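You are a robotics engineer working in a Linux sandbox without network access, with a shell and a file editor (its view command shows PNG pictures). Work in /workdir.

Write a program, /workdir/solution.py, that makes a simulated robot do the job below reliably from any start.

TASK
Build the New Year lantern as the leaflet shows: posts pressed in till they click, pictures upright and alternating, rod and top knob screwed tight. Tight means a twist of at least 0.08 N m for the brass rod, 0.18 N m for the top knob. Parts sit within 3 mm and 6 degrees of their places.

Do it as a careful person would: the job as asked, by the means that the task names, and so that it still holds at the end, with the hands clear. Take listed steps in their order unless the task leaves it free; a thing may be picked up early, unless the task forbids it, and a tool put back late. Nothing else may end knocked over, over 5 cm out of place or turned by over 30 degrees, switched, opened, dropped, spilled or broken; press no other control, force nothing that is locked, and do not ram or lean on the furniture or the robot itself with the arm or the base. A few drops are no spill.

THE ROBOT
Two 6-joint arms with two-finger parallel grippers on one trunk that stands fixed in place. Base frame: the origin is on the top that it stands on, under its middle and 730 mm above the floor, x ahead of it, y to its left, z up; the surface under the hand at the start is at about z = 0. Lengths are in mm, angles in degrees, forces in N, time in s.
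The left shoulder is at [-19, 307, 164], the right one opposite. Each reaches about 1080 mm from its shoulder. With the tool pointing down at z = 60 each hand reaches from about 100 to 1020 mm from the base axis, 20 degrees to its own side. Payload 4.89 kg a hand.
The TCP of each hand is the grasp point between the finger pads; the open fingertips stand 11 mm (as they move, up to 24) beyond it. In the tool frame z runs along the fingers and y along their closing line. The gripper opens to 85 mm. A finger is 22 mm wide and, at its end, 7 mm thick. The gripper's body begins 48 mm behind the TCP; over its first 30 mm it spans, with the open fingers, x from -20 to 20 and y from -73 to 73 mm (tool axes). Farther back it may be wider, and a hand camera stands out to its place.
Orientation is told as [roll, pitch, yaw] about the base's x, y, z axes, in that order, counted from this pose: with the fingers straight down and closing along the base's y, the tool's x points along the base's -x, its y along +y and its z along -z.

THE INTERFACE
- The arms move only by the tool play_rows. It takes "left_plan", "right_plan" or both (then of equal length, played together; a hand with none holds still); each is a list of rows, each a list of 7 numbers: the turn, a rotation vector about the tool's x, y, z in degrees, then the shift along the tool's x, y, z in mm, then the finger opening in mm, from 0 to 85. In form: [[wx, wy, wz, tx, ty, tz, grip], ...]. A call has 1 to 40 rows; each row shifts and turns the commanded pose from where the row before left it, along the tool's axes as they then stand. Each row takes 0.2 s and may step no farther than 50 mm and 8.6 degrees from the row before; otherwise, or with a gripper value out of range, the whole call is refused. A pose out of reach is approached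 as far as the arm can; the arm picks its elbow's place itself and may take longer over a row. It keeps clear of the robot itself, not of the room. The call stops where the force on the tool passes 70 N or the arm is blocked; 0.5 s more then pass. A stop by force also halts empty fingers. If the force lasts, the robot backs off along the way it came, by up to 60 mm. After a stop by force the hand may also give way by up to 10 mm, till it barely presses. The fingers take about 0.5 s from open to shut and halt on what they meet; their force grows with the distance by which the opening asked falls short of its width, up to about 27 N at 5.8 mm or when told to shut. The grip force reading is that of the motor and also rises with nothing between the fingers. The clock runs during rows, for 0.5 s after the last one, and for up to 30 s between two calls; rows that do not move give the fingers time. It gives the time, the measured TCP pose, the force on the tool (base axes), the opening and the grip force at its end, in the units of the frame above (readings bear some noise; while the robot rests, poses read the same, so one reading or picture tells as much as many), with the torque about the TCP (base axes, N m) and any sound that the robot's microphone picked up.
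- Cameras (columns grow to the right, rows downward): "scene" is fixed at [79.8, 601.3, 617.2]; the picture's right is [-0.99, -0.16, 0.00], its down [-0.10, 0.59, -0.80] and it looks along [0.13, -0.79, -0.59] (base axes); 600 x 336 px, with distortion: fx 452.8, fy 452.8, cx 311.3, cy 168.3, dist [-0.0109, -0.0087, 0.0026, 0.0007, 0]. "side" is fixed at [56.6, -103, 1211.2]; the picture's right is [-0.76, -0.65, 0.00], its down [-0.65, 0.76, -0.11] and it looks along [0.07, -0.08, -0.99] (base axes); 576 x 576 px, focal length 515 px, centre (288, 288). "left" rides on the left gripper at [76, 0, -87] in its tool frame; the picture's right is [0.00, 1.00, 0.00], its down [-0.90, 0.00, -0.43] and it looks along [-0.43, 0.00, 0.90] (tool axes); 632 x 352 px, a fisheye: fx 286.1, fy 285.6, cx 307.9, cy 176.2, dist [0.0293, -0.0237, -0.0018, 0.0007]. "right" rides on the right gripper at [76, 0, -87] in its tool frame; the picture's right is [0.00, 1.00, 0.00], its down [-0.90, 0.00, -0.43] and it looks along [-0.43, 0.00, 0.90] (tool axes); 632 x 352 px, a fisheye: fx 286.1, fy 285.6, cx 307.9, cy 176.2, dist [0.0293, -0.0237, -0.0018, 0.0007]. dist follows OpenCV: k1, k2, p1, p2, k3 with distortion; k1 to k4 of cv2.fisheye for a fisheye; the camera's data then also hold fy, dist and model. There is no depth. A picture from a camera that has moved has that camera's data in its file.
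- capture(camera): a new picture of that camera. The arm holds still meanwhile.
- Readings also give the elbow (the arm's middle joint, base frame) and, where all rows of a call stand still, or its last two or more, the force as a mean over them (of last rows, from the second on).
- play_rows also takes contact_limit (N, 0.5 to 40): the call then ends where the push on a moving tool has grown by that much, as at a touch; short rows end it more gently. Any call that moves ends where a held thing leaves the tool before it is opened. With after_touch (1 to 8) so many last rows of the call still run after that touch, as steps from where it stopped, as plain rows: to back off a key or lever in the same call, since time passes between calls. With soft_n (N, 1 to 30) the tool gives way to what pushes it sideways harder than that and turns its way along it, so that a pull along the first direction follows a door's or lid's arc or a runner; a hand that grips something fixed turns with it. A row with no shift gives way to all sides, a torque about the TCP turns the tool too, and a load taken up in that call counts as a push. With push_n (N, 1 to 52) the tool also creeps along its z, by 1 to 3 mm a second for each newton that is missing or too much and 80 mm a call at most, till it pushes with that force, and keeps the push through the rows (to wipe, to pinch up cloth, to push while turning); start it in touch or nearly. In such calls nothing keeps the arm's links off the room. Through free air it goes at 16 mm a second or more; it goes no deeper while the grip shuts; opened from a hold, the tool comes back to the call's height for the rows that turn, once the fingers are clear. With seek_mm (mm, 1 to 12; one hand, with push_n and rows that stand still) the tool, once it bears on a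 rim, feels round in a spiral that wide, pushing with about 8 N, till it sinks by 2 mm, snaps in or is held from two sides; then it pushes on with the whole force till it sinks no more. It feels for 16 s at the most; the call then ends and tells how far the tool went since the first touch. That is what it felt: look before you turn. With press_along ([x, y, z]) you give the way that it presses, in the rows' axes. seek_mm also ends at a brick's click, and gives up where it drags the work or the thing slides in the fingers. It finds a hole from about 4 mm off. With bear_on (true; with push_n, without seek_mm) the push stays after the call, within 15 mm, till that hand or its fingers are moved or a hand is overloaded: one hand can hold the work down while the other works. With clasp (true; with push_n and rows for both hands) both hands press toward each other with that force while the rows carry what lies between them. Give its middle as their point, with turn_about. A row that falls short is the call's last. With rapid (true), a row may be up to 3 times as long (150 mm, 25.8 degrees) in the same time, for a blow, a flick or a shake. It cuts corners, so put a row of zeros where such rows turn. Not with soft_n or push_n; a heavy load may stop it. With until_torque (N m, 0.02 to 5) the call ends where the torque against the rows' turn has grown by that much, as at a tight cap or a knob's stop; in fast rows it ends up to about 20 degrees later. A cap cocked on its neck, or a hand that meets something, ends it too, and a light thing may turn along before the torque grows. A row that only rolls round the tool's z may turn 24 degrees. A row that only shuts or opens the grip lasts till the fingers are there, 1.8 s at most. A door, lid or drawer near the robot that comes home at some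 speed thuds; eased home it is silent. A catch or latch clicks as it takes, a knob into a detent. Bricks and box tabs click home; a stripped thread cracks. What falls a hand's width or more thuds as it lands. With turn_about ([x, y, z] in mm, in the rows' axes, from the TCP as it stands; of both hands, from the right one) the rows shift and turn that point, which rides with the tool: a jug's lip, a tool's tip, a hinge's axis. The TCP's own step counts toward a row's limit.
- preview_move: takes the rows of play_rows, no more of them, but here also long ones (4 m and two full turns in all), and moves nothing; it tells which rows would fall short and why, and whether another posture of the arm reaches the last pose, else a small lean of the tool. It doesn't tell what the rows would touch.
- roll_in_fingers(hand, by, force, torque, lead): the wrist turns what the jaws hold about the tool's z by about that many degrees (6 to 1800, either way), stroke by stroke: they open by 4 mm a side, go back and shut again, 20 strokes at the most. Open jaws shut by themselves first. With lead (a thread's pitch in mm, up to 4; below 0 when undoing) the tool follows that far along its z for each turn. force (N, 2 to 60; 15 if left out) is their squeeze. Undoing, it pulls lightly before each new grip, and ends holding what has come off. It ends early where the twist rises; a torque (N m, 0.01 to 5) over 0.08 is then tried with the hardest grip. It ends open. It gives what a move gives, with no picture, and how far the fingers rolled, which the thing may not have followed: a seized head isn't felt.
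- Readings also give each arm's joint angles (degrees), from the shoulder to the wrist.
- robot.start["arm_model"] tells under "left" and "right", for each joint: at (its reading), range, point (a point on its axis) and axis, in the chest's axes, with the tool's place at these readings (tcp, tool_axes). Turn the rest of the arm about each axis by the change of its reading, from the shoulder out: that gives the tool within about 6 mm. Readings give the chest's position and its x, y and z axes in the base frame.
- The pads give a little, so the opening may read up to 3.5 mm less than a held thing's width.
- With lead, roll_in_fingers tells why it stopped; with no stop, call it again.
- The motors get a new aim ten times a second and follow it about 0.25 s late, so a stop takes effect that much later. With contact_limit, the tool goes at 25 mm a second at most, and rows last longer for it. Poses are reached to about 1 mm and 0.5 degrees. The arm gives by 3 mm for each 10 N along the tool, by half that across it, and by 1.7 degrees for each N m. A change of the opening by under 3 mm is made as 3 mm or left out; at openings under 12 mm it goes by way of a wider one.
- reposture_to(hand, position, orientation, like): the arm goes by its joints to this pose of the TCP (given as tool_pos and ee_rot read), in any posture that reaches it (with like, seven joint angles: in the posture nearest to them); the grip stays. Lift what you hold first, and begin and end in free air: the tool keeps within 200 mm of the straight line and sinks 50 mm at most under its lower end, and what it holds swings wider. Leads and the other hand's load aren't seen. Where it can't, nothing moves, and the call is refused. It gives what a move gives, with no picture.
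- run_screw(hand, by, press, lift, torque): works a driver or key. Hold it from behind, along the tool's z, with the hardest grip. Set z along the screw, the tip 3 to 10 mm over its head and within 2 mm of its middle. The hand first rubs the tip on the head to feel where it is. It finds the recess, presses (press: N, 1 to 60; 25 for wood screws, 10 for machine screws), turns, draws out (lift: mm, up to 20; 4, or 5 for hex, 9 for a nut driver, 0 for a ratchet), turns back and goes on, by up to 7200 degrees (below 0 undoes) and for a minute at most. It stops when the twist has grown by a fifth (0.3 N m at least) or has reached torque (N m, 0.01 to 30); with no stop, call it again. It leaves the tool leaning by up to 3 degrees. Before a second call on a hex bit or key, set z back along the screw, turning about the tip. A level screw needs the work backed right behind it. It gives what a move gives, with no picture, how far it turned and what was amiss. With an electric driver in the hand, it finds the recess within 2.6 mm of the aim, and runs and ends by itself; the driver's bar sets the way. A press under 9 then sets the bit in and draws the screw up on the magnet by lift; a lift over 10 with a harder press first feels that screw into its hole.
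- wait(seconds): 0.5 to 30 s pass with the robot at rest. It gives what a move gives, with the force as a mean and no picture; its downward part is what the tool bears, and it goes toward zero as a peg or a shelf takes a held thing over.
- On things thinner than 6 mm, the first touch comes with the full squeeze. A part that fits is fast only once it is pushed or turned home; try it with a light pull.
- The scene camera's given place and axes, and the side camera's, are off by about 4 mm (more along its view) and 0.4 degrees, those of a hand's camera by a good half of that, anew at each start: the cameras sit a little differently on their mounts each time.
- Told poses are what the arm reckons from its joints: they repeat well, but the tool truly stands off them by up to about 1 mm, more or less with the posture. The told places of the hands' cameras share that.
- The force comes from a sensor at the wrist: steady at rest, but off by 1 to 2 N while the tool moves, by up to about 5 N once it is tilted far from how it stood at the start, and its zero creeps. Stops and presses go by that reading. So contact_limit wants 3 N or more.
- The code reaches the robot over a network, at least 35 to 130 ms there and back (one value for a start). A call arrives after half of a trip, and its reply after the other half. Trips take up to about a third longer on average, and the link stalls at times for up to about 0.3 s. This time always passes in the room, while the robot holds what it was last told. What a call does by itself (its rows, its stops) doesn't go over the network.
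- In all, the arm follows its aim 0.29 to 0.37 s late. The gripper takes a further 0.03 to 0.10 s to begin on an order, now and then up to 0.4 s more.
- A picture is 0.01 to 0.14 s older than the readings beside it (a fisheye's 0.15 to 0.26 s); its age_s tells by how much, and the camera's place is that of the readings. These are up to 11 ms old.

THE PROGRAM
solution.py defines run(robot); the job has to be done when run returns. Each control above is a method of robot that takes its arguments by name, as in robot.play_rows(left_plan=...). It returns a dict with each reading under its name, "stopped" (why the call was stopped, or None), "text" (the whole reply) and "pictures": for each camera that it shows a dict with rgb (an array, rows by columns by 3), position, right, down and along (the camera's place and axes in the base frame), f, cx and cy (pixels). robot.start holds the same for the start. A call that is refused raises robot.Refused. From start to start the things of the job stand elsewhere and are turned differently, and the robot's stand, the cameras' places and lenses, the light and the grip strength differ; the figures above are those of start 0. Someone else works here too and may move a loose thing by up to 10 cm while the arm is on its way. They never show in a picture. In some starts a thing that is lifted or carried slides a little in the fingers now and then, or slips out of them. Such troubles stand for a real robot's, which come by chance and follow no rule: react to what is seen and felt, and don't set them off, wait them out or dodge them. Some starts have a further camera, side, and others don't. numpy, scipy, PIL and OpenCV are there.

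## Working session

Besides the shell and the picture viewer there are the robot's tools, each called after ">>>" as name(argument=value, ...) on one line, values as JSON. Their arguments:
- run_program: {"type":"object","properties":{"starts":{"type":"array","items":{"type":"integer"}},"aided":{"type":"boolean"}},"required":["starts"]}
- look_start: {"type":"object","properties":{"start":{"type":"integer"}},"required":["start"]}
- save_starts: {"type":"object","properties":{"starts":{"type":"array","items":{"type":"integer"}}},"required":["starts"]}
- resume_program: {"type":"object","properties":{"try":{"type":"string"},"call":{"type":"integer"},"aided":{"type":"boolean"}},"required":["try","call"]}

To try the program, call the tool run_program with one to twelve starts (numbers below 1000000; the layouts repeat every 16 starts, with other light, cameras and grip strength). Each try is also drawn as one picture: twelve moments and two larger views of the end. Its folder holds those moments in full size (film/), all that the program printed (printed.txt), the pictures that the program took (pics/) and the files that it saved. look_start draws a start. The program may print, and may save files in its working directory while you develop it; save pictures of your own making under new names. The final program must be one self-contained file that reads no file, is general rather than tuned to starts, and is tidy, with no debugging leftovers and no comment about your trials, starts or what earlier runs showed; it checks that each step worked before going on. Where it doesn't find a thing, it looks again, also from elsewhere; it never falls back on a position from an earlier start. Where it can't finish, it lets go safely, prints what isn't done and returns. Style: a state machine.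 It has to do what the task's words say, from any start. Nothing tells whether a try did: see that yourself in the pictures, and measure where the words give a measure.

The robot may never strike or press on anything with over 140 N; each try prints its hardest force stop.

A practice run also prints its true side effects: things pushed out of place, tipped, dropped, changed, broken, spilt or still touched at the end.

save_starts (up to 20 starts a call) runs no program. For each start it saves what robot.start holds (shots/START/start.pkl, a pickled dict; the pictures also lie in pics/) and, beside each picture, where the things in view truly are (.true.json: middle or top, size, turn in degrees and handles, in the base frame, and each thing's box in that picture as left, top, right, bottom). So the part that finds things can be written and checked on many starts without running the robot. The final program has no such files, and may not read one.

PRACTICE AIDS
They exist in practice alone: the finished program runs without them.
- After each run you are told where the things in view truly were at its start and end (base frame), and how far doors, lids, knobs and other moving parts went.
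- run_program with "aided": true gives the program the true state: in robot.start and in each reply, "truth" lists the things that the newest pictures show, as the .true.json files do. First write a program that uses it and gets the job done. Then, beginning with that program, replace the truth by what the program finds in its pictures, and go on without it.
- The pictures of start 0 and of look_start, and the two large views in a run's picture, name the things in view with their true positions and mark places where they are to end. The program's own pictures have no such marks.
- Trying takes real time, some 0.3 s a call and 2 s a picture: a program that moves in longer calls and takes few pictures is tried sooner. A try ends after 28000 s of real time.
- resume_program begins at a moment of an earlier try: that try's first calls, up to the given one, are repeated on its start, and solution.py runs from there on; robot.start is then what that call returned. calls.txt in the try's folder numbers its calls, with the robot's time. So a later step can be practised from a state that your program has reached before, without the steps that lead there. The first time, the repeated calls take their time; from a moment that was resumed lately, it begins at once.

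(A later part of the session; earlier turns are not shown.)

```bash
cd /workdir; sed -n 1840,2230p solution.py
```

```text
            self.planner.failed += [] if isinstance(trouble, Missing) else [tool]
            raise

    def approach(self, thing, grip, way_in):
        """Brings the open fingers near the thing and measures it from there; a pane is not looked at edge-on."""
        arm, eye, near = self.arm, self.eye, thing.pose @ grip.tool + BACK_OFF * way_in
        arm.opening = grip.opening
        if thing.kind in PANES and grip.width < 10:
            room, asides = arm.room(), [near + side * near.R[:, 1] + 10 * UP for side in (-62, 62, -40, 40, -25, 25)]
            near = next((tool for tool in asides if np.all(room(joints_for(tool)) > (10, 6, 4))), near)
        self.go(near)
        view = eye.snap()
        if thing.holder is None:
            turns = range(-6, 7, 2) if (thing.kind.fold or thing.pose.tilt > 15) and not thing.just_found else (0,)
            eye.confirm(view, thing, disc(3 if thing.just_found else 16, 1.25), turns)
            return
        eye.confirm(view, thing.holder, disc(12, 1.5), (-4, -2, 0, 2, 4))
        play = thing.kind in PANES
        along_slot = np.outer(np.linspace(-12, 12, 25) * play, thing.pose.R[:, 0])
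        leans = np.outer(np.multiply((0, -1.2, 1.2, -2.4, 2.4, -3.6, 3.6), play), thing.pose.R[:, 0])
        eye.confirm(view, thing, along_slot, leans, slack=vec(3, 0.4, 0, 0.5, 0.1, 0.3) * play)

    def close_on(self, thing, grip, way_in):
        """Closes the fingers on a thing that has just been measured."""
        arm, tool = self.arm, thing.pose @ grip.tool
        arm.ease(tool + (BACK_OFF - 8) * way_in)
        if not arm.line(tool, 5, contact_limit=5) and norm(arm.tool.p - tool.p) > 1.5:
            arm.shift(BACK_OFF / 2 * way_in, 10)
            self.planner.failed.append(tool + 5 * UP)
            raise Missing(thing, "cannot be reached as it seemed")
        arm.set_fingers(grip.width - 3.5 if thing.kind is TUBE else 0)
        if not max(arm.opening + 0.6, 0.85 * grip.width - 2) < arm.gap < grip.width + 3:
            arm.set_fingers(grip.opening)
            arm.shift(BACK_OFF * way_in, 15)
            raise Missing(thing, "is not between the fingers")

    def take(self, thing, grip, way_in):
        """Measures a thing, grips it and lifts it free."""
        arm = self.arm
        self.approach(thing, grip, way_in)
        lift, self.doubt = self.planner.lift(thing), 1.0 if thing.pose.tilt < 4 else 2.5
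        self.close_on(thing, grip, way_in)
        meant, found = grip.tool.inverse(), arm.tool.inverse() @ thing.pose
        swivel = turn(rotvec_of(found.R @ meant.R.T) * (0, 1, 0))
        thing.put(arm.tool @ Pose((found.p[0], meant.p[1], found.p[2]), swivel @ meant.R), arm)
        arm.held, arm.grip = thing, grip
        arm.least_gap = max(arm.opening + 0.25 * (arm.gap - arm.opening), arm.gap - 3)
        lifted = arm.aim + lift * UP
        if not arm.line(lifted, 10):
            arm.line(lifted + 20 * UP, 10)

    def let_go(self, pose, holder=None):
        thing, self.arm.held = self.arm.held, None
        thing.put(pose, holder)
        self.arm.set_fingers(self.arm.grip.opening)

    def draw_back(self):
        """Lifts the hand, with what it holds, out of whatever it may be in, but no farther than to a touch."""
        arm = self.arm
        arm.aim = arm.tool
        if not arm.held and arm.gap > arm.opening + 1:
            arm.set_fingers(arm.gap + 10)
        if arm.room()(arm.joints)[0] < 15:
            arm.shift((self.planner.lift(arm.held) if arm.held else 40) * UP, 5, contact_limit=8)

    def tow(self, holder, tow):
        """Slides a holder over the table."""
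        arm = self.arm
        self.approach(tow.handle, tow.grip, tow.way_in)
        self.close_on(tow.handle, tow.grip, tow.way_in)
        hold = holder.pose.inverse() @ arm.tool
        tools = [holder.pose @ tow.path[0].inverse() @ pose @ hold for pose in tow.path]
        arm.play([a.towards(b, k / 4) for a, b in zip(tools, tools[1:]) for k in (1, 2, 3, 4)], contact_limit=10)
        pose = arm.tool @ hold.inverse()
        holder.put(flat(pose.p, pose.yaw))
        arm.set_fingers(tow.grip.opening)
        arm.shift(BACK_OFF * UP, 12)
        self.eye.confirm(self.eye.snap(), holder, disc(14, 1.5), range(-6, 7, 2))

    def shove(self, shove):
        """Pushes a thing over the table with the shut fingertips."""
        arm, thing = self.arm, shove.thing
        arm.opening = 0.0
        self.go(shove.tool + BACK_OFF * shove.way_in)
        arm.ease(shove.tool)
        arm.line(shove.tool + shove.stroke, 5, contact_limit=6)
        thing.put(thing.pose + (arm.tool.p - shove.tool.p) * (1, 1, 0))
        arm.shift(BACK_OFF * shove.way_out, 12)

    def measure_held(self, view, gauged=False):
        """Finds how the held thing sits in the fingers: about as it was taken, unless it clearly looks slid."""
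        thing, doubt = self.arm.held, self.doubt
        if gauged and thing.kind is POST:
            thing.put(onto_bands(view, thing.pose), self.arm)
        turns, twist = (np.arange(-15, 16, 1.5), 2) if thing.kind is ROOF else ((0,), 0.5 * bool(thing.kind.fold))
        slack = doubt * vec(0.8, 0.8, 0.2, 0.3, 0.3, twist)
        slid = seen = self.eye.sighting([view], [thing], disc(0), turns, slack)
        if not gauged and (doubt > 1 or thing.kind not in GAUGE_ASIDE):
            slides = SLIDES if doubt == 1 else disc(20, 1.5)[:, :2] @ self.arm.tool.R[:, ::2].T
            slid = self.eye.sighting([view], [thing], slides, turns, doubt * vec(0.3, 0.3, 3, 0.2, 0.2, twist))
        elif gauged and thing.kind in PANES:
            slid = self.eye.sighting([view], [thing], np.outer(range(-8, 9), thing.pose.R[:, 0]), turns, slack)
        seen = slid if slid.on_edges > seen.on_edges + 0.12 else seen
        if seen.good:
            thing.put(seen.pose, self.arm)

    def gauge(self, pose):
        """Touches the held thing down on the surface beside this pose; gives how far it has slid down."""
        arm, thing, tool = self.arm, self.arm.held, self.tool_for(pose)
        aside = GAUGE_ASIDE[thing.kind] * (pose if thing.kind in PANES else tool).R[:, 1] * (1, 1, 0)
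        merit = self.planner.judge(arm.gap, [thing])
        tool = max(tool + aside, tool - aside, key=lambda beside: merit([beside]))
        arm.ease(tool + (arm.aim.p[2] - tool.p[2]) * UP)
        above = arm.aim
        self.lower(tool, limit=4, beyond=12)
        slid = thing.pose.p[2] - pose.p[2]
        thing.put(thing.pose - slid * UP, arm)
        arm.line(above, 10)
        return slid

    def tool_for(self, pose):
        """The tool pose that holds the held thing at this pose."""
        return pose @ self.arm.held.seat.inverse()

    def lower(self, tool, gates=(), limit=5.0, beyond=1.5):
        """Goes straight down to the tool pose, slowly past the gates; gives the height at which a touch stopped it."""
        heights, z = [], self.arm.aim.p[2] - tool.p[2]
        while z > -beyond:
            z = max(-beyond, z - np.clip(np.abs(z - vec(gates, 0)).min() - 4, 1.2, 4.8))
            heights.append(z)
        self.arm.play([tool + z * UP for z in heights], contact_limit=limit)
        return self.arm.tool.p[2] - tool.p[2]

    def feel_in(self, goal, gates, beyond, within, nudges):
        """Lowers the held thing to its goal, nudging it about where it catches. Gives the tool pose there, or None."""
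        arm, caught = self.arm, math.inf
        tool = centre = self.tool_for(goal)
        frame = yawed(bearing(tool.R[:, 1]) - 90)
        while True:
            left = self.lower(tool, vec(gates, caught), beyond=beyond)
            if left < max(within, min(gates, default=0) - 3.5) or arm.snapped and arm.held.kind is POST:
                return tool
            if left < caught - 3:
                caught, centre, untried = left, tool, list(nudges)
            if not untried:
                return None
            tool = centre + frame @ untried.pop(0)
            arm.play([arm.aim + 3 * UP] + 2 * [tool + (caught + 3) * UP])

    def press(self, top, force):
        """Presses straight down on a point with the shut fingertips; tells whether it snapped."""
        arm = self.arm
        merit = self.planner.judge(0, ())
        tools = [Pose(top + fingertip(0) * UP, tool_axes(yaw)) for yaw in range(0, 360, 15)]
        tool = max(tools, key=lambda at: merit([at + z * UP for z in (12, 30, 50)]) - at.gap_to(arm.tool)[1] / 400)
        arm.opening, arm.snapped = 0.0, False
        self.go(tool + 30 * UP)
        arm.ease(tool + 8 * UP)
        self.lower(tool, limit=6, beyond=12)
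        for push in (force * 0.5, force * 0.75, force):
            if not arm.snapped:
                arm.play([arm.aim] * 8, push_n=push)
        arm.line(tool + 45 * UP, 15)
        return arm.snapped

    def screw(self, torque):
        """Turns what is between the fingers, and leaves them open; tells whether it came this tight."""
        arm = self.arm
        for _ in range(5):
            arm.reply = arm.robot.roll_in_fingers(hand="right", by=1080, force=15, torque=torque, lead=1.25)
            arm.aim, arm.opening = arm.tool, min(arm.gap, 85.0)
            why = arm.reply["stopped"] or ""
            if "torque asked for" in why or "nothing" in why:
                return "torque asked for" in why
        return False


# ---------------------------------------------------------------- the job

class Step(collections.namedtuple("Step", "kind seats entry gates arrival short torque proud", defaults=(0, 0, 3.5))):
    """Where a part goes. Seats and heights are in the frame of what takes it.

    The part is carried to the height arrival, first meets what takes it at entry and passes tight openings at the
    gates. The fingers stop short of the seat by so much, and a screwed part is then tightened to the torque.
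    It counts as seated where it seems to stand less than proud above its seat.
    """

    def above(self, height):
        """A height, counted from where the fingers stop."""
        return np.subtract(height, self.seats[0].p[2] + self.short)

    @property
    def column(self):
        """How far the hand comes straight down, and whether it must stand upright."""
        return self.above(self.arrival), self.torque > 0


def on_axis(z):
    return [flat((0, 0), 0, z)]


def pane_step(kind, sides):
    return Step(kind, [side_place(k, BASE_TOP - 12) for k in sides], ROOF_SEAT, (ROOF_SEAT, BASE_TOP), 170, 8.7, 0, 7)


ROD_TOP, ROOF_SEAT = BASE_TOP + 175, CROWN_SEAT + 10
OVER_ROD = ROD_TOP + 30
POST_SEATS = [flat(POST_CIRCLE * heading(60 * k), 0, BASE_TOP - 10) for k in range(6)]
STEPS = [Step(ROD, on_axis(BASE_TOP), 37, (), 70, 8.3, 0.11),
         Step(RING, on_axis(BASE_TOP), ROD_TOP, (ROD_TOP, ROD_TOP - 20), OVER_ROD, proud=4),
         Step(TUBE, on_axis(BASE_TOP + 10), ROD_TOP, (BASE_TOP + 20,), OVER_ROD, proud=7),
         *6 * [Step(POST, POST_SEATS, BASE_TOP, (BASE_TOP,), 160, 2, proud=6)],
         Step(CROWN, on_axis(CROWN_SEAT), 132, (132, 128), OVER_ROD),
         *3 * [pane_step(BLOSSOM, (0, 2, 4))],
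         *3 * [pane_step(BAMBOO, (1, 3, 5))],
         Step(ROOF, on_axis(ROOF_SEAT), ROD_TOP, (ROD_TOP - 35, ROD_TOP - 55, 140), OVER_ROD),
         Step(JADE, on_axis(ROOF_SEAT + 56), ROD_TOP, (ROD_TOP,), OVER_ROD),
         Step(KNOB, on_axis(ROOF_SEAT + 66), ROD_TOP, (), OVER_ROD, 7.4, 0.23)]
SHELVINGS = [*[Step(kind, [slot], 30, (30,), 150, proud=25) for kind in PANES for slot in RACK_SLOTS],
             *[Step(POST, [hole], 20, (20,), 150, proud=25) for hole in POST_HOLES],
             Step(ROD, [ROD_HOLE], 20, (20,), 60, proud=25)]
LEAST_SCORE = {ROOF: 0.42, CROWN: 0.5, BASE: 0.45, RACK: 0.24, STAND: 0.25, TUBE: 0.35, RING: 0.3, JADE: 0.2,
               KNOB: 0.38}
PATIENCE = 12
AT_HOME = vec(40, 23)

# A part's trip by a move to a place, and the state that follows it.
Errand = collections.namedtuple("Errand", "part step move place then")


def on_table(kind, pose):
    level = pose.p[2]
    return Step(kind, [pose], level + 20, (level + 12,), level + 35)


class Job:
    """The state machine: each state does one piece of work and gives the next state.

    After a trouble the work goes on from the stage that it was in.
    """

    def __init__(self, robot):
        self.world = World()
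        self.arm = Arm(robot, self.world)
        self.eye = Eye(self.arm, self.world)
        self.planner = Planner(self.arm, self.world)
        self.hand = Hand(self.arm, self.eye, self.planner)
        self.loose = {kind: Thing(kind) for kind in LEAST_SCORE}
        self.base, self.rack, self.stand = (self.loose[kind] for kind in (BASE, RACK, STAND))
        self.world.things = [*self.loose.values(), Thing(ROD, self.stand, ROD_HOLE),
                             *[Thing(POST, self.stand, hole) for hole in POST_HOLES],
                             *[Thing(PANES[k // 3], self.rack, slot) for k, slot in enumerate(RACK_SLOTS)]]
        self.views, self.surveyed, self.table_edge = [], NO_SOLIDS, TABLE_LOW[1]
        self.homes, self.tracks = {}, NO_SOLIDS
        self.stage, self.troubles, self.missing = self.wake, 0, None
        self.errand = self.origin = self.unpressed = None

    def work(self):
        state = self.stage
        while state:
            self.world.haunts.clear()
            try:
                state = state()
            except Exception as trouble:
                print(f"Trouble: {trouble}.")
                self.troubles, self.missing = self.troubles + 1, getattr(trouble, "thing", None)
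                state = self.recover
        self.report()

    def report(self):
        undone = [f"the {step.kind.name} is not in place" for step in STEPS[self.built:]]
        undone += ["a post has not clicked"] * bool(self.unpressed)
        undone += [f"the {holder.kind.name} is not back in its place" for holder in self.astray()]
        print(f"Not done: {'; '.join(dict.fromkeys(undone))}." if undone else "The lantern is built.")

    # ---- finding the things

    def wake(self):
        """Raises both arms without swinging them, the left one looking about on its way out of the work."""
        arm = self.arm
        swing, roll = arm.joints[[0, 6]]
        if arm.joints[1] < -60:
            for lift, bend in ((-55, 25), (-30, 15), (0, 20)):
                arm.reposture("right", vec(swing, lift, 0, bend, lift + bend, 90, roll))
            arm.reposture("right", vec(40, 0, 0, 20, 20, 90, 40))
        else:
            arm.shift(max(0, 400 - arm.tool.p[2]) * UP)
        swing, roll = vec(arm.reply["left_joint angles"])[[0, 6]]
        for posture in ((0, 0, 70, 70, 90, roll), (0, 0, 70, 60, 100, 10), (-10, 0, 50, 15, 95, 10)):
            arm.reposture("left", vec(swing, posture))
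            self.views.append(self.eye.snap("left"))
        arm.reposture("left", vec(swing, -20, 0, 40, 20, 90, 10))
        self.world.fixed = np.vstack([MAST, left_arm_balls(vec(arm.reply["left_joint angles"]))])
        return self.survey

    def survey(self):
        """Looks over the table; the shoulder only swings once the tall things near it are known."""
        self.stage = self.survey
        seen, near = np.zeros(len(TABLE_SPOTS)), 1 + 2 * (np.linalg.norm(TABLE_SPOTS - ARM_BASE, axis=1) < 380)
        for _ in range(3):
            self.views += self.eye.look_round(4, seen, self.arm.joints[:1], near)
            self.take_stock()
            if self.rack.pose and self.stand.pose:
                self.views += self.eye.look_round(5, seen, None, near)
                self.take_stock()
                break
        if not (self.rack.pose and self.stand.pose):
            raise Trouble("the rack and the stand were not both found")
        return self.clear_rack

    def take_stock(self):
        """Finds every loose thing in the views, and what else stands on the table."""
        evidence, taken = Evidence(self.views), NO_SOLIDS
        for thing in self.loose.values():
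            thing.put(None)
        for kind, thing in self.loose.items():
            riders = [(rider.kind, rider.seat) for rider in self.world.group(thing)[1:]]
            yaws = range(0, 360, 12) if riders else range(0, 60, 10) if kind.fold else (0,)
            pose, score = evidence.best(riders or [(kind, Pose())], yaws, taken)
            if score > LEAST_SCORE[kind]:
                thing.put(pose)
                taken = np.vstack([taken, thing.solids()])
        for thing in self.loose.values():
            if thing.pose and thing.kind.fold:
                self.eye.settle_on(self.views, thing)
        self.find_clutter(self.world.known())

    def find_clutter(self, surveyed):
        """Takes all that the first views show on the table, besides these solids, as being in the way."""
        self.surveyed = surveyed
        self.world.clutter, self.table_edge = clutter_seen(self.views, surveyed)

    # ---- choosing errands

    def goals(self, part, step, holder):
        """The poses at which the fingers may leave the part: those of the step's seats that no like part takes."""
        seats = [holder.pose @ seat if holder else seat for seat in step.seats]
        taken = [thing.pose(part.kind.middle) for thing in self.world.things
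                 if thing.pose and thing is not part and thing.kind.blocks is part.kind.blocks]
        return [seat @ turned + step.short * UP for seat in seats for turned in symmetries(part.kind)
                if all(norm(seat(part.kind.middle) - middle) > 20 for middle in taken)]

    def moves(self, part, step, holder):
        return self.planner.moves(part, self.goals(part, step, holder), *step.column)

    def plan(self, part, step, holder, moves=None):
        """The errand that does the step with this part, or None."""
        move = self.planner.passable(part, moves or self.moves(part, step, holder), step.column[0])
        if move is None:
            return None
        place = Thing(part.kind)
        place.put(move.goal, holder)
        return Errand(part, step, move, place, self.stage)

    def free_spots(self, thing, radius, keep_out=NO_SOLIDS):
        """The thing's own place and others, as far as they are clear out to the radius, and the room beyond that."""
        spots = np.array([(x, y, 0) for x in range(0, 720, 12) for y in range(-1140, 400, 12)], float)
        spots = np.vstack([thing.pose.p * (1, 1, 0), spots])
        others = np.vstack([self.world.solids(self.world.group(thing)), solid((0, 0), 0, 70), solid(ARM_BASE, 0, 100),
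                            self.tracks, keep_out])
        gaps = np.minimum(footprint_gaps(spots, others), spots[:, 1] - self.table_edge - 30) - radius
        return spots[gaps > 0], gaps[gaps > 0]

    def shelvings(self, kind):
        return [(step, self.rack if kind in PANES else self.stand) for step in SHELVINGS if step.kind is kind]

    def resting_steps(self, thing, keep_out):
        """Steps that put a thing aside, each with what then holds it: its holder, upright on the table, or lying."""
        kind, pose = thing.kind, thing.pose
        yield from ((step, shelf) for step, shelf in self.shelvings(kind) if thing.holder is not shelf)
        rests = [(Pose(), kind.radius, (pose.yaw,))] * (kind not in PANES)
        rests += [(kind.lying, kind.height / 2, range(0, 360, 30))] * bool(kind.lying and pose.tilt > 15)
        for rest, radius, yaws in rests:
            spots, gaps = self.free_spots(thing, radius + 14, keep_out)
            away, out = np.linalg.norm(spots - pose.p, axis=1), np.linalg.norm((spots - ARM_BASE)[:, :2], axis=1)
            cost = 0.2 * away + 1000 * (away < 30) + 2 * np.maximum(0, 350 - out) + np.maximum(0, out - 620)
            cost -= np.minimum(gaps, 56)
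            for _ in range(min(8, len(cost))):
                spot = spots[cost.argmin()]
                cost[np.linalg.norm(spots - spot, axis=1) < 60] += 1000
                yield from ((on_table(kind, flat(spot, yaw) @ rest), None) for yaw in yaws)

    def parking(self, thing, keep_out=NO_SOLIDS, suits=lambda: True):
        """An errand that puts a thing aside where it suits, or lays it where it can be stood up from; or None."""
        start, held = (thing.holder, thing.seat), self.arm.held
        if thing is not held and not self.planner.takings(thing):
            return None
        standing = []
        for step, holder in list(self.resting_steps(thing, keep_out)):
            goals, stands, self.arm.held = self.goals(thing, step, holder), step.seats[0].tilt < 15, None
            thing.put(goals[0] if goals else thing.pose, holder)
```

```bash
cd /workdir; sed -n 2230,2630p solution.py
```

```text
            thing.put(goals[0] if goals else thing.pose, holder)
            suited = goals and (suits() or not stands and any(self.plan(thing, *way) for way in standing[:4]))
            (thing.holder, thing.seat), self.arm.held = start, held
            standing += [(step, holder)] * bool(suited and stands)
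            errand = suited and self.plan(thing, step, holder)
            if errand:
                return errand
        return None

    def detour(self, errand):
        """Sets out on an errand that only prepares the work; those count against the patience."""
        self.troubles, self.errand = self.troubles + 1, errand
        return self.fetch if self.troubles <= PATIENCE else self.recover

    # ---- making room

    def movables(self):
        """The lantern's own parts that rest on the table, the base among them."""
        return [thing for thing in self.world.things
                if thing.pose and not thing.holder and thing not in (self.rack, self.stand)]

    def shoulder_gap(self, holder, pose):
        """The room between the swinging shoulder and what the holder holds, were it at this pose."""
        riders = self.world.group(holder)[1:]
        edges = [rider.seat((x * rider.kind.radius, 0, 0)) for rider in riders for x in (-1, 0, 1)]
        away = np.linalg.norm((pose(np.reshape(edges, (-1, 3))) - ARM_BASE)[:, :2], axis=1)
        return away.min(initial=1e3) - SHOULDER_SWEEP

    def plan_tow(self, holder, lack, ignore=()):
        panes = self.world.group(holder)[1:] if holder is self.rack else []
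        return self.planner.tow(holder, panes or [holder], lack, self.table_edge, ignore)

    def make_room(self, holder, suits=lambda pose: True):
        """Slides a holder out of the shoulder's sweep to a pose that suits, or sets out to move a part that hinders
        that. Gives the next state, or None where neither can be done."""
        riders = self.world.group(holder)[1:]

        def lack(pose):
            off_mast = min(norm((pose @ rider.seat).p[:2]) for rider in riders)
            return max(0, 150 - off_mast, 12 - self.shoulder_gap(holder, pose)) or float(not suits(pose))

        tow = self.plan_tow(holder, lack)
        if tow:
            self.troubles += 1
            self.homes.setdefault(holder, holder.pose)
            self.tracks = np.vstack([self.tracks, *map(holder.solids, [holder.pose] + tow.path)])
            self.hand.tow(holder, tow)
            return self.stage if self.troubles <= PATIENCE else self.recover
        near = [thing for thing in self.movables() if len(self.world.group(thing)) == 1]
        for thing in sorted(near, key=lambda thing: norm(thing.pose.p - holder.pose.p))[:4]:
            tow = self.plan_tow(holder, lack, [thing])
            errand = tow and self.parking(thing, np.vstack([holder.solids(pose) for pose in tow.path]))
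            if errand:
                return self.detour(errand)
        return None

    def clear_rack(self):
        self.stage = self.clear_rack
        return self.shoulder_gap(self.rack, self.rack.pose) < 5 and self.make_room(self.rack) or self.calibrate

    def calibrate(self):
        """Calibrates the camera on the base where it stands, unless that keeps going wrong."""
        self.stage = self.calibrate
        if not self.base.pose:
            raise Missing(self.base, "has not been seen")
        if self.troubles < PATIENCE / 2:
            self.eye.calibrate(self.base)
        self.troubles = 0
        return self.place_base

    def rehearse(self):
        """The least merit among the best moves of all the steps, were the lantern built where the base now stands."""
        kept, least = [(thing, thing.holder, thing.seat) for thing in self.world.things], 2.0
        for step in STEPS:
            parts = self.parts_for(step)
            part, moves = self.choose(step, [part for part in parts if part.pose] or parts)
            if not (moves and moves[0].merit > 0.75) and part.pose:
                goals = self.goals(part, step, self.base)
                moves = self.planner.placings(part, goals, *step.column, upright_grips(step.kind))
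                beside, alone = (self.planner.access(part, self.base, pose) for pose in (self.base.pose, None))
                least = min(least, 0.05 if beside < 0 <= alone else 2.0) if moves else -1.0
            if least < 0:
                break
            least = min([least] + [move.merit for move in moves[:1]])
            part.put(moves[0].goal - step.short * UP if moves else self.base.pose @ step.seats[0], self.base)
        for thing, holder, seat in kept:
            thing.holder, thing.seat = holder, seat
        return least

    def place_base(self):
        """Chooses a pose for the base at which every step can be done, and sets out to take it there."""
        self.stage, base, start = self.place_base, self.base, self.base.pose
        spots, gaps = self.free_spots(base, BASE.radius + 4)
        away, out = np.linalg.norm(spots - start.p, axis=1), np.linalg.norm((spots - ARM_BASE)[:, :2], axis=1)
        cost = (0.1 * away - 45 * (away < 1) + 1.2 * np.maximum(0, 365 - out) + 0.15 * np.maximum(0, out - 520) -
                0.8 * np.minimum(gaps, 26) + np.maximum(0, 290 - np.linalg.norm(spots, axis=1)))
        cost[(out < SHOULDER_SWEEP + ROOF.radius + 8) | (out > 800)] = math.inf
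        best = (0.0, None)
        for _ in range(6 + 3 * self.troubles):
            if cost.min(initial=math.inf) == math.inf or best[0] > 0.7:
                break
            spot = spots[cost.argmin()]
            cost[np.linalg.norm(spots - spot, axis=1) < 40] = math.inf
            stays = norm(spot - start.p) < 1
            errand = None if stays else self.plan(base, on_table(BASE, flat(spot, start.yaw)), None)
            if stays or errand:
                base.put(start if stays else errand.place.pose)
                best = max(best, (self.rehearse(), errand), key=lambda option: option[0])
                base.put(start)
        if best[0] <= 0:
            raise Trouble("there is no place to build the lantern")
        self.errand = best[1] and best[1]._replace(then=self.measure_site)
        return self.fetch if self.errand else self.measure_site

    def measure_site(self):
        self.stage = self.measure_site
        if not self.eye.calibrate(self.base):
            raise Trouble("there is no room to look at the base")
        self.troubles = 0
        return self.next_step

    # ---- building

    @property
    def built(self):
        """How many steps are done."""
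        return len(self.world.group(self.base)) - 1

    def parts_for(self, step):
        return [thing for thing in self.world.things if thing.kind is step.kind and thing.holder is not self.base]

    def choose(self, step, parts):
        """The one of the parts that is best taken next for the step, and its moves."""
        best = (parts[0], [])
        for part in sorted((part for part in parts if part.pose), key=lambda part: -norm(part.pose.p - ARM_BASE)):
            moves = self.moves(part, step, self.base)
            if moves and (not best[1] or moves[0].merit > best[1][0].merit):
                best = (part, moves)
            if moves and moves[0].merit > 0.7:
                break
        return best

    def next_step(self):
        """Chooses how to do the next step: straight away, or by standing its part where it is better taken."""
        self.stage = self.next_step
        if self.unpressed:
            return self.press
        if self.built == len(STEPS):
            return self.tidy
        step = STEPS[self.built]
        parts = [part for part in self.parts_for(step) if part.pose]
        if not parts:
            raise Missing(self.parts_for(step)[0], "has not been seen")
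        shelved = [part for part in parts if part.holder in (self.rack, self.stand)]
        strays = sorted((part for part in parts if part not in shelved), key=lambda part: part is not self.arm.held)
        for group in [[part] for part in strays] + [shelved] * bool(shelved):
            part, moves = self.choose(step, group)
            self.errand = moves and self.plan(part, step, self.base, moves)
            if not self.errand or self.errand.move.merit < 0.45:
                least = 0.3 + (self.errand.move.merit if self.errand else 0)
                aside = self.parking(part, suits=lambda: any(move.merit > least
                                                             for move in self.moves(part, step, self.base)))
                if aside:
                    return self.detour(aside)
            if self.errand:
                return self.fetch
            if part is self.arm.held:
                raise Trouble(f"there is nowhere to put the {step.kind.name}")
        return self.unblock

    def unblock(self):
        """Slides a holder that keeps the hand from the next part, or pushes that part or its neighbour aside."""
        step = STEPS[self.built]
        for holder in (self.stand, self.rack):
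            parts = [part for part in self.parts_for(step) if part.holder is holder]
            if parts or self.shoulder_gap(holder, holder.pose) < 5:
                state = self.make_room(holder, lambda at: not parts or self.planner.access(parts[0], holder, at) > 0.5)
                if state:
                    return state
        part = min((part for part in self.parts_for(step) if part.pose), key=lambda part: part.holder is not None)
        sure, part.just_found = part.just_found and part.holder is None, False
        shove = sure and self.planner.shove(part, [thing for thing in self.movables() if thing is not part])
        if shove:
            self.hand.shove(shove)
            raise Missing(shove.thing, "had to be pushed aside")
        raise Missing(part, "cannot be taken as it seems to lie")

    def fetch(self):
        """Takes the errand's part; one that is already in its thread is only gripped."""
        part, step, move, place, _ = self.errand
        if part is self.arm.held:
            return self.bring
        self.origin, off = part.pose, part.pose.p - place.pose.p
        if step.torque and norm(off[:2]) < 4 and off[2] < -2:
            self.hand.approach(part, move.grip, move.way_in)
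            self.hand.close_on(part, move.grip, move.way_in)
            return self.tighten
        self.hand.take(part, move.grip, move.way_in)
        return self.bring

    def over(self, height):
        """The tool pose that holds the errand's part over its place, at this height on what takes it."""
        return self.hand.tool_for(self.errand.place.pose) + self.errand.step.above(height) * UP

    def bring(self):
        """Carries the part to just over its place and measures both from there."""
        arm, hand, eye, (part, step, _, place, _) = self.arm, self.hand, self.eye, self.errand
        if place.holder is self.base and part.kind.radius > 27 and self.troubles:
            for past_part in eye.look_about(place.pose.p, 300, [(0, 1, 0)]):
                eye.confirm(past_part, self.base, disc(12), range(-6, 7, 2))
        hand.go(self.over(step.arrival))
        if step.arrival > step.entry + HOVER + 12 and not arm.line(self.over(step.entry + HOVER), 5, contact_limit=5):
            raise Missing(place.holder)
        if part.kind is not BASE:
            view = eye.snap()
            hand.measure_held(view)
            if place.holder and part.kind is not ROOF:
                before = place.holder.pose
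                eye.confirm(view, place.holder, disc(8), (-3, -1.5, 0, 1.5, 3))
                if part.kind in (RING, TUBE):  # they hide so much of the base that the view only shows it is there
                    self.base.put(before)
        unsure = step.torque or hand.doubt > 1 or self.troubles
        return self.gauge if unsure and place.holder and part.kind in GAUGE_ASIDE else self.fit

    def gauge(self):
        """Finds by touch how far the part hangs down, and measures it again; a knob that has slid is taken anew."""
        part, step, _, place, _ = self.errand
        slid = self.hand.gauge(place.pose + step.above(BASE_TOP if step is STEPS[0] else step.entry) * UP)
        aside = part.kind is KNOB and slid > 5 and self.parking(part)
        if aside:
            return self.detour(aside)
        self.hand.measure_held(self.eye.snap(), gauged=True)
        return self.fit(gauged=True)

    def fit(self, gauged=False):
        """Lowers the part into its place and lets go of it, unless it is to be screwed."""
        arm, hand, (part, step, move, place, _) = self.arm, self.hand, self.errand
        gates, arm.snapped = step.above(step.gates), False
        arm.settle(self.over(step.entry + (5 if gauged else 11)), 0.4 if place.holder else 2)
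        if place.holder is None:
            hand.lower(hand.tool_for(place.pose), gates, limit=5 if part.kind is BASE else 3.5, beyond=4)
        else:
            sure, beyond = gauged or part.kind not in GAUGE_ASIDE, 0 if part.kind in PANES and step.short else 2.5
            within = step.above(step.entry) / 2 if step.torque else 2.5
            tool = hand.feel_in(place.pose, gates, beyond, within, NUDGES * sure)
            if tool is None and sure:
                raise Trouble(f"the {part.kind.name} does not go in")
            if tool is None:
                arm.line(self.over(step.entry + HOVER), 8)
                return self.gauge
            if step.torque:
                return self.tighten
            if part.kind is POST and place.holder is self.base:
                if not arm.snapped:
                    hand.lower(tool, (), limit=13, beyond=8)
                self.unpressed = None if arm.snapped else part
        hand.let_go(place.pose - step.short * UP if place.holder else part.kind.resting(place.pose), place.holder)
        arm.shift(BACK_OFF * move.way_out, 12)
        return self.press if self.unpressed else self.check

    def press(self):
        post = self.unpressed
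        if not self.hand.press(post.pose((0, 0, POST.height + 2)), 48):
            raise Missing(post, "did not click")
        self.unpressed = None
        return self.check

    def tighten(self):
        part, step, move, place, _ = self.errand
        self.arm.held = None
        part.put(place.pose - step.short * UP)
        tight = self.hand.screw(step.torque)
        self.arm.set_fingers(move.grip.opening)
        self.arm.shift(BACK_OFF * move.way_out, 12)
        if not tight:
            raise Missing(part, "does not come tight")
        part.put(part.pose, self.base)
        return self.check

    def sits(self, part, seat, views):
        """Whether the views show the part deep enough in its seat; one that they show higher is noted as being so."""
        part.seat, heights = seat, np.linspace(-3 * UP, 16 * UP, 20)
        found = views and self.eye.measure(views, part, heights, slack=vec(0.5, 0.5, 3, 0.5, 0.5, 0)).good
        if not found or part.seat.p[2] - seat.p[2] > self.errand.step.proud:
            return False
        part.seat = seat
        return True

    def check(self):
        """Looks whether the part is where it was left; where that seems not so, also from other sides."""
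        eye, (part, step, _, place, then) = self.eye, self.errand
        view, turns = eye.snap(), range(-30, 30, 2) if step.torque else range(-8, 9, 2)
        if place.holder in (self.rack, self.stand):
            eye.measure([view], place.holder, disc(8, 1.2), turns)
            eye.confirm(view, part, slack=np.zeros(6))
        else:
            eye.confirm(view, place.holder or part, disc(8, 1.2), turns)
        if place.holder is self.base:
            seat, top = part.seat, part.pose(2 * part.kind.middle)
            if not (part.kind is POST or self.sits(part, seat, [view]) or
                    self.sits(part, seat, eye.look_about(top, 230))):
                raise Missing(part, "does not seem to sit in its place")
            self.troubles, self.planner.failed = 0, []
        return then

    # ---- after a trouble

    def recover(self):
        """Draws back; where the troubles do not end, gives up the stage for the tidying or the finish."""
        if self.troubles > PATIENCE:
            self.troubles, self.missing = 0, None
            self.stage = {self.tidy: self.finish, self.finish: None}.get(self.stage, self.tidy)
        if self.stage is None:
            return None
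        self.hand.draw_back()
        return self.search if self.missing else self.resume

    def search(self):
        """Finds the missing thing anew; a part that turns out to sit in a seat counts as put there."""
        thing, errand, self.missing = self.missing, self.errand, None
        last, seatings, guesses = thing.pose, self.shelvings(thing.kind), [thing.pose]
        if errand and errand.part is thing:
            guesses += [self.origin, errand.place.pose - errand.step.short * UP]
            if errand.place.holder and (thing.holder is self.base or not errand.step.torque):
                seatings.append((errand.step, errand.place.holder))
        thing.put(last)
        self.unpressed = None if thing is self.unpressed else self.unpressed
        if self.eye.search(thing, [pose for pose in guesses if last and pose and norm((pose.p - last.p)[:2]) < 40]):
            self.lodge(thing, seatings)
            if not last:
                self.find_clutter(np.vstack([self.surveyed, thing.solids()]))
            if thing is self.base and not self.built and self.stage in (self.measure_site, self.next_step):
                self.stage = self.place_base
        else:
            print(f"The {thing.kind.name} was not found.")
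            thing.put(last if thing in (self.base, self.rack, self.stand) else None)
        return self.resume

    def lodge(self, part, seatings):
        for step, holder in seatings:
            for seat in (goal - step.short * UP for goal in self.goals(part, step, holder)):
                x, y, z = seat.inverse()(part.pose.p)
                twisted = seat.gap_to(part.pose)[1] if part.kind.fold else part.pose.tilt
                if abs(x) < (15 if holder is self.rack else 3) and abs(y) < 3 and -25 < z < step.proud and twisted < 5:
                    part.put(seat if holder is self.base else part.pose - z * UP, holder)
                    part.just_found = holder is not self.base
                    self.unpressed = part if part.kind is POST and holder is self.base else self.unpressed
                    return

    def resume(self):
        """Goes on with the stage; first puts down what is held, unless the stage is to try again with it."""
        held = self.arm.held
        again = self.stage == self.next_step and self.errand and self.errand.place.holder is self.base
        if held is None or self.stage == self.finish or again and self.troubles % 3:
            return self.stage
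        self.errand = self.parking(held)
        if not self.errand:
            raise Trouble(f"there is nowhere to put the {held.kind.name}")
        return self.fetch

    # ---- ending

    def homesick(self, holder, share, pose):
        """By how much a holder at this pose would be farther from its home than this share of what will do."""
        return np.maximum(0, pose.gap_to(self.homes[holder]) - share * AT_HOME) @ (1, 1.6)

    def astray(self):
        return [holder for holder in self.homes if self.homesick(holder, 1, holder.pose)]

    def tidy(self):
        """Slides the rack and the stand back to where they stood."""
        self.stage = self.tidy
        for holder, share in itertools.product(reversed(self.homes), (0.5, 0.85)):
            lack = functools.partial(self.homesick, holder, share)
            tow = lack(holder.pose) > 6 and self.plan_tow(holder, lack)
            if tow:
                self.troubles += 1
                self.hand.tow(holder, tow)
                return self.tidy if self.troubles <= PATIENCE else self.finish
        return self.finish

    def finish(self):
        """Sets down what may still be held, and takes the hand well away from the lantern."""
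        self.stage, arm = self.finish, self.arm
        if arm.held:
            self.hand.lower(arm.aim - arm.held.points[:, 2].min() * UP, limit=4)
            self.hand.let_go(arm.held.pose)
            arm.shift(BACK_OFF * UP, 12)
        if self.base.pose:
            self.eye.look_at(self.base.pose((0, 0, 100)), 400)
        return None


def run(robot):
    Job(robot).work()
```

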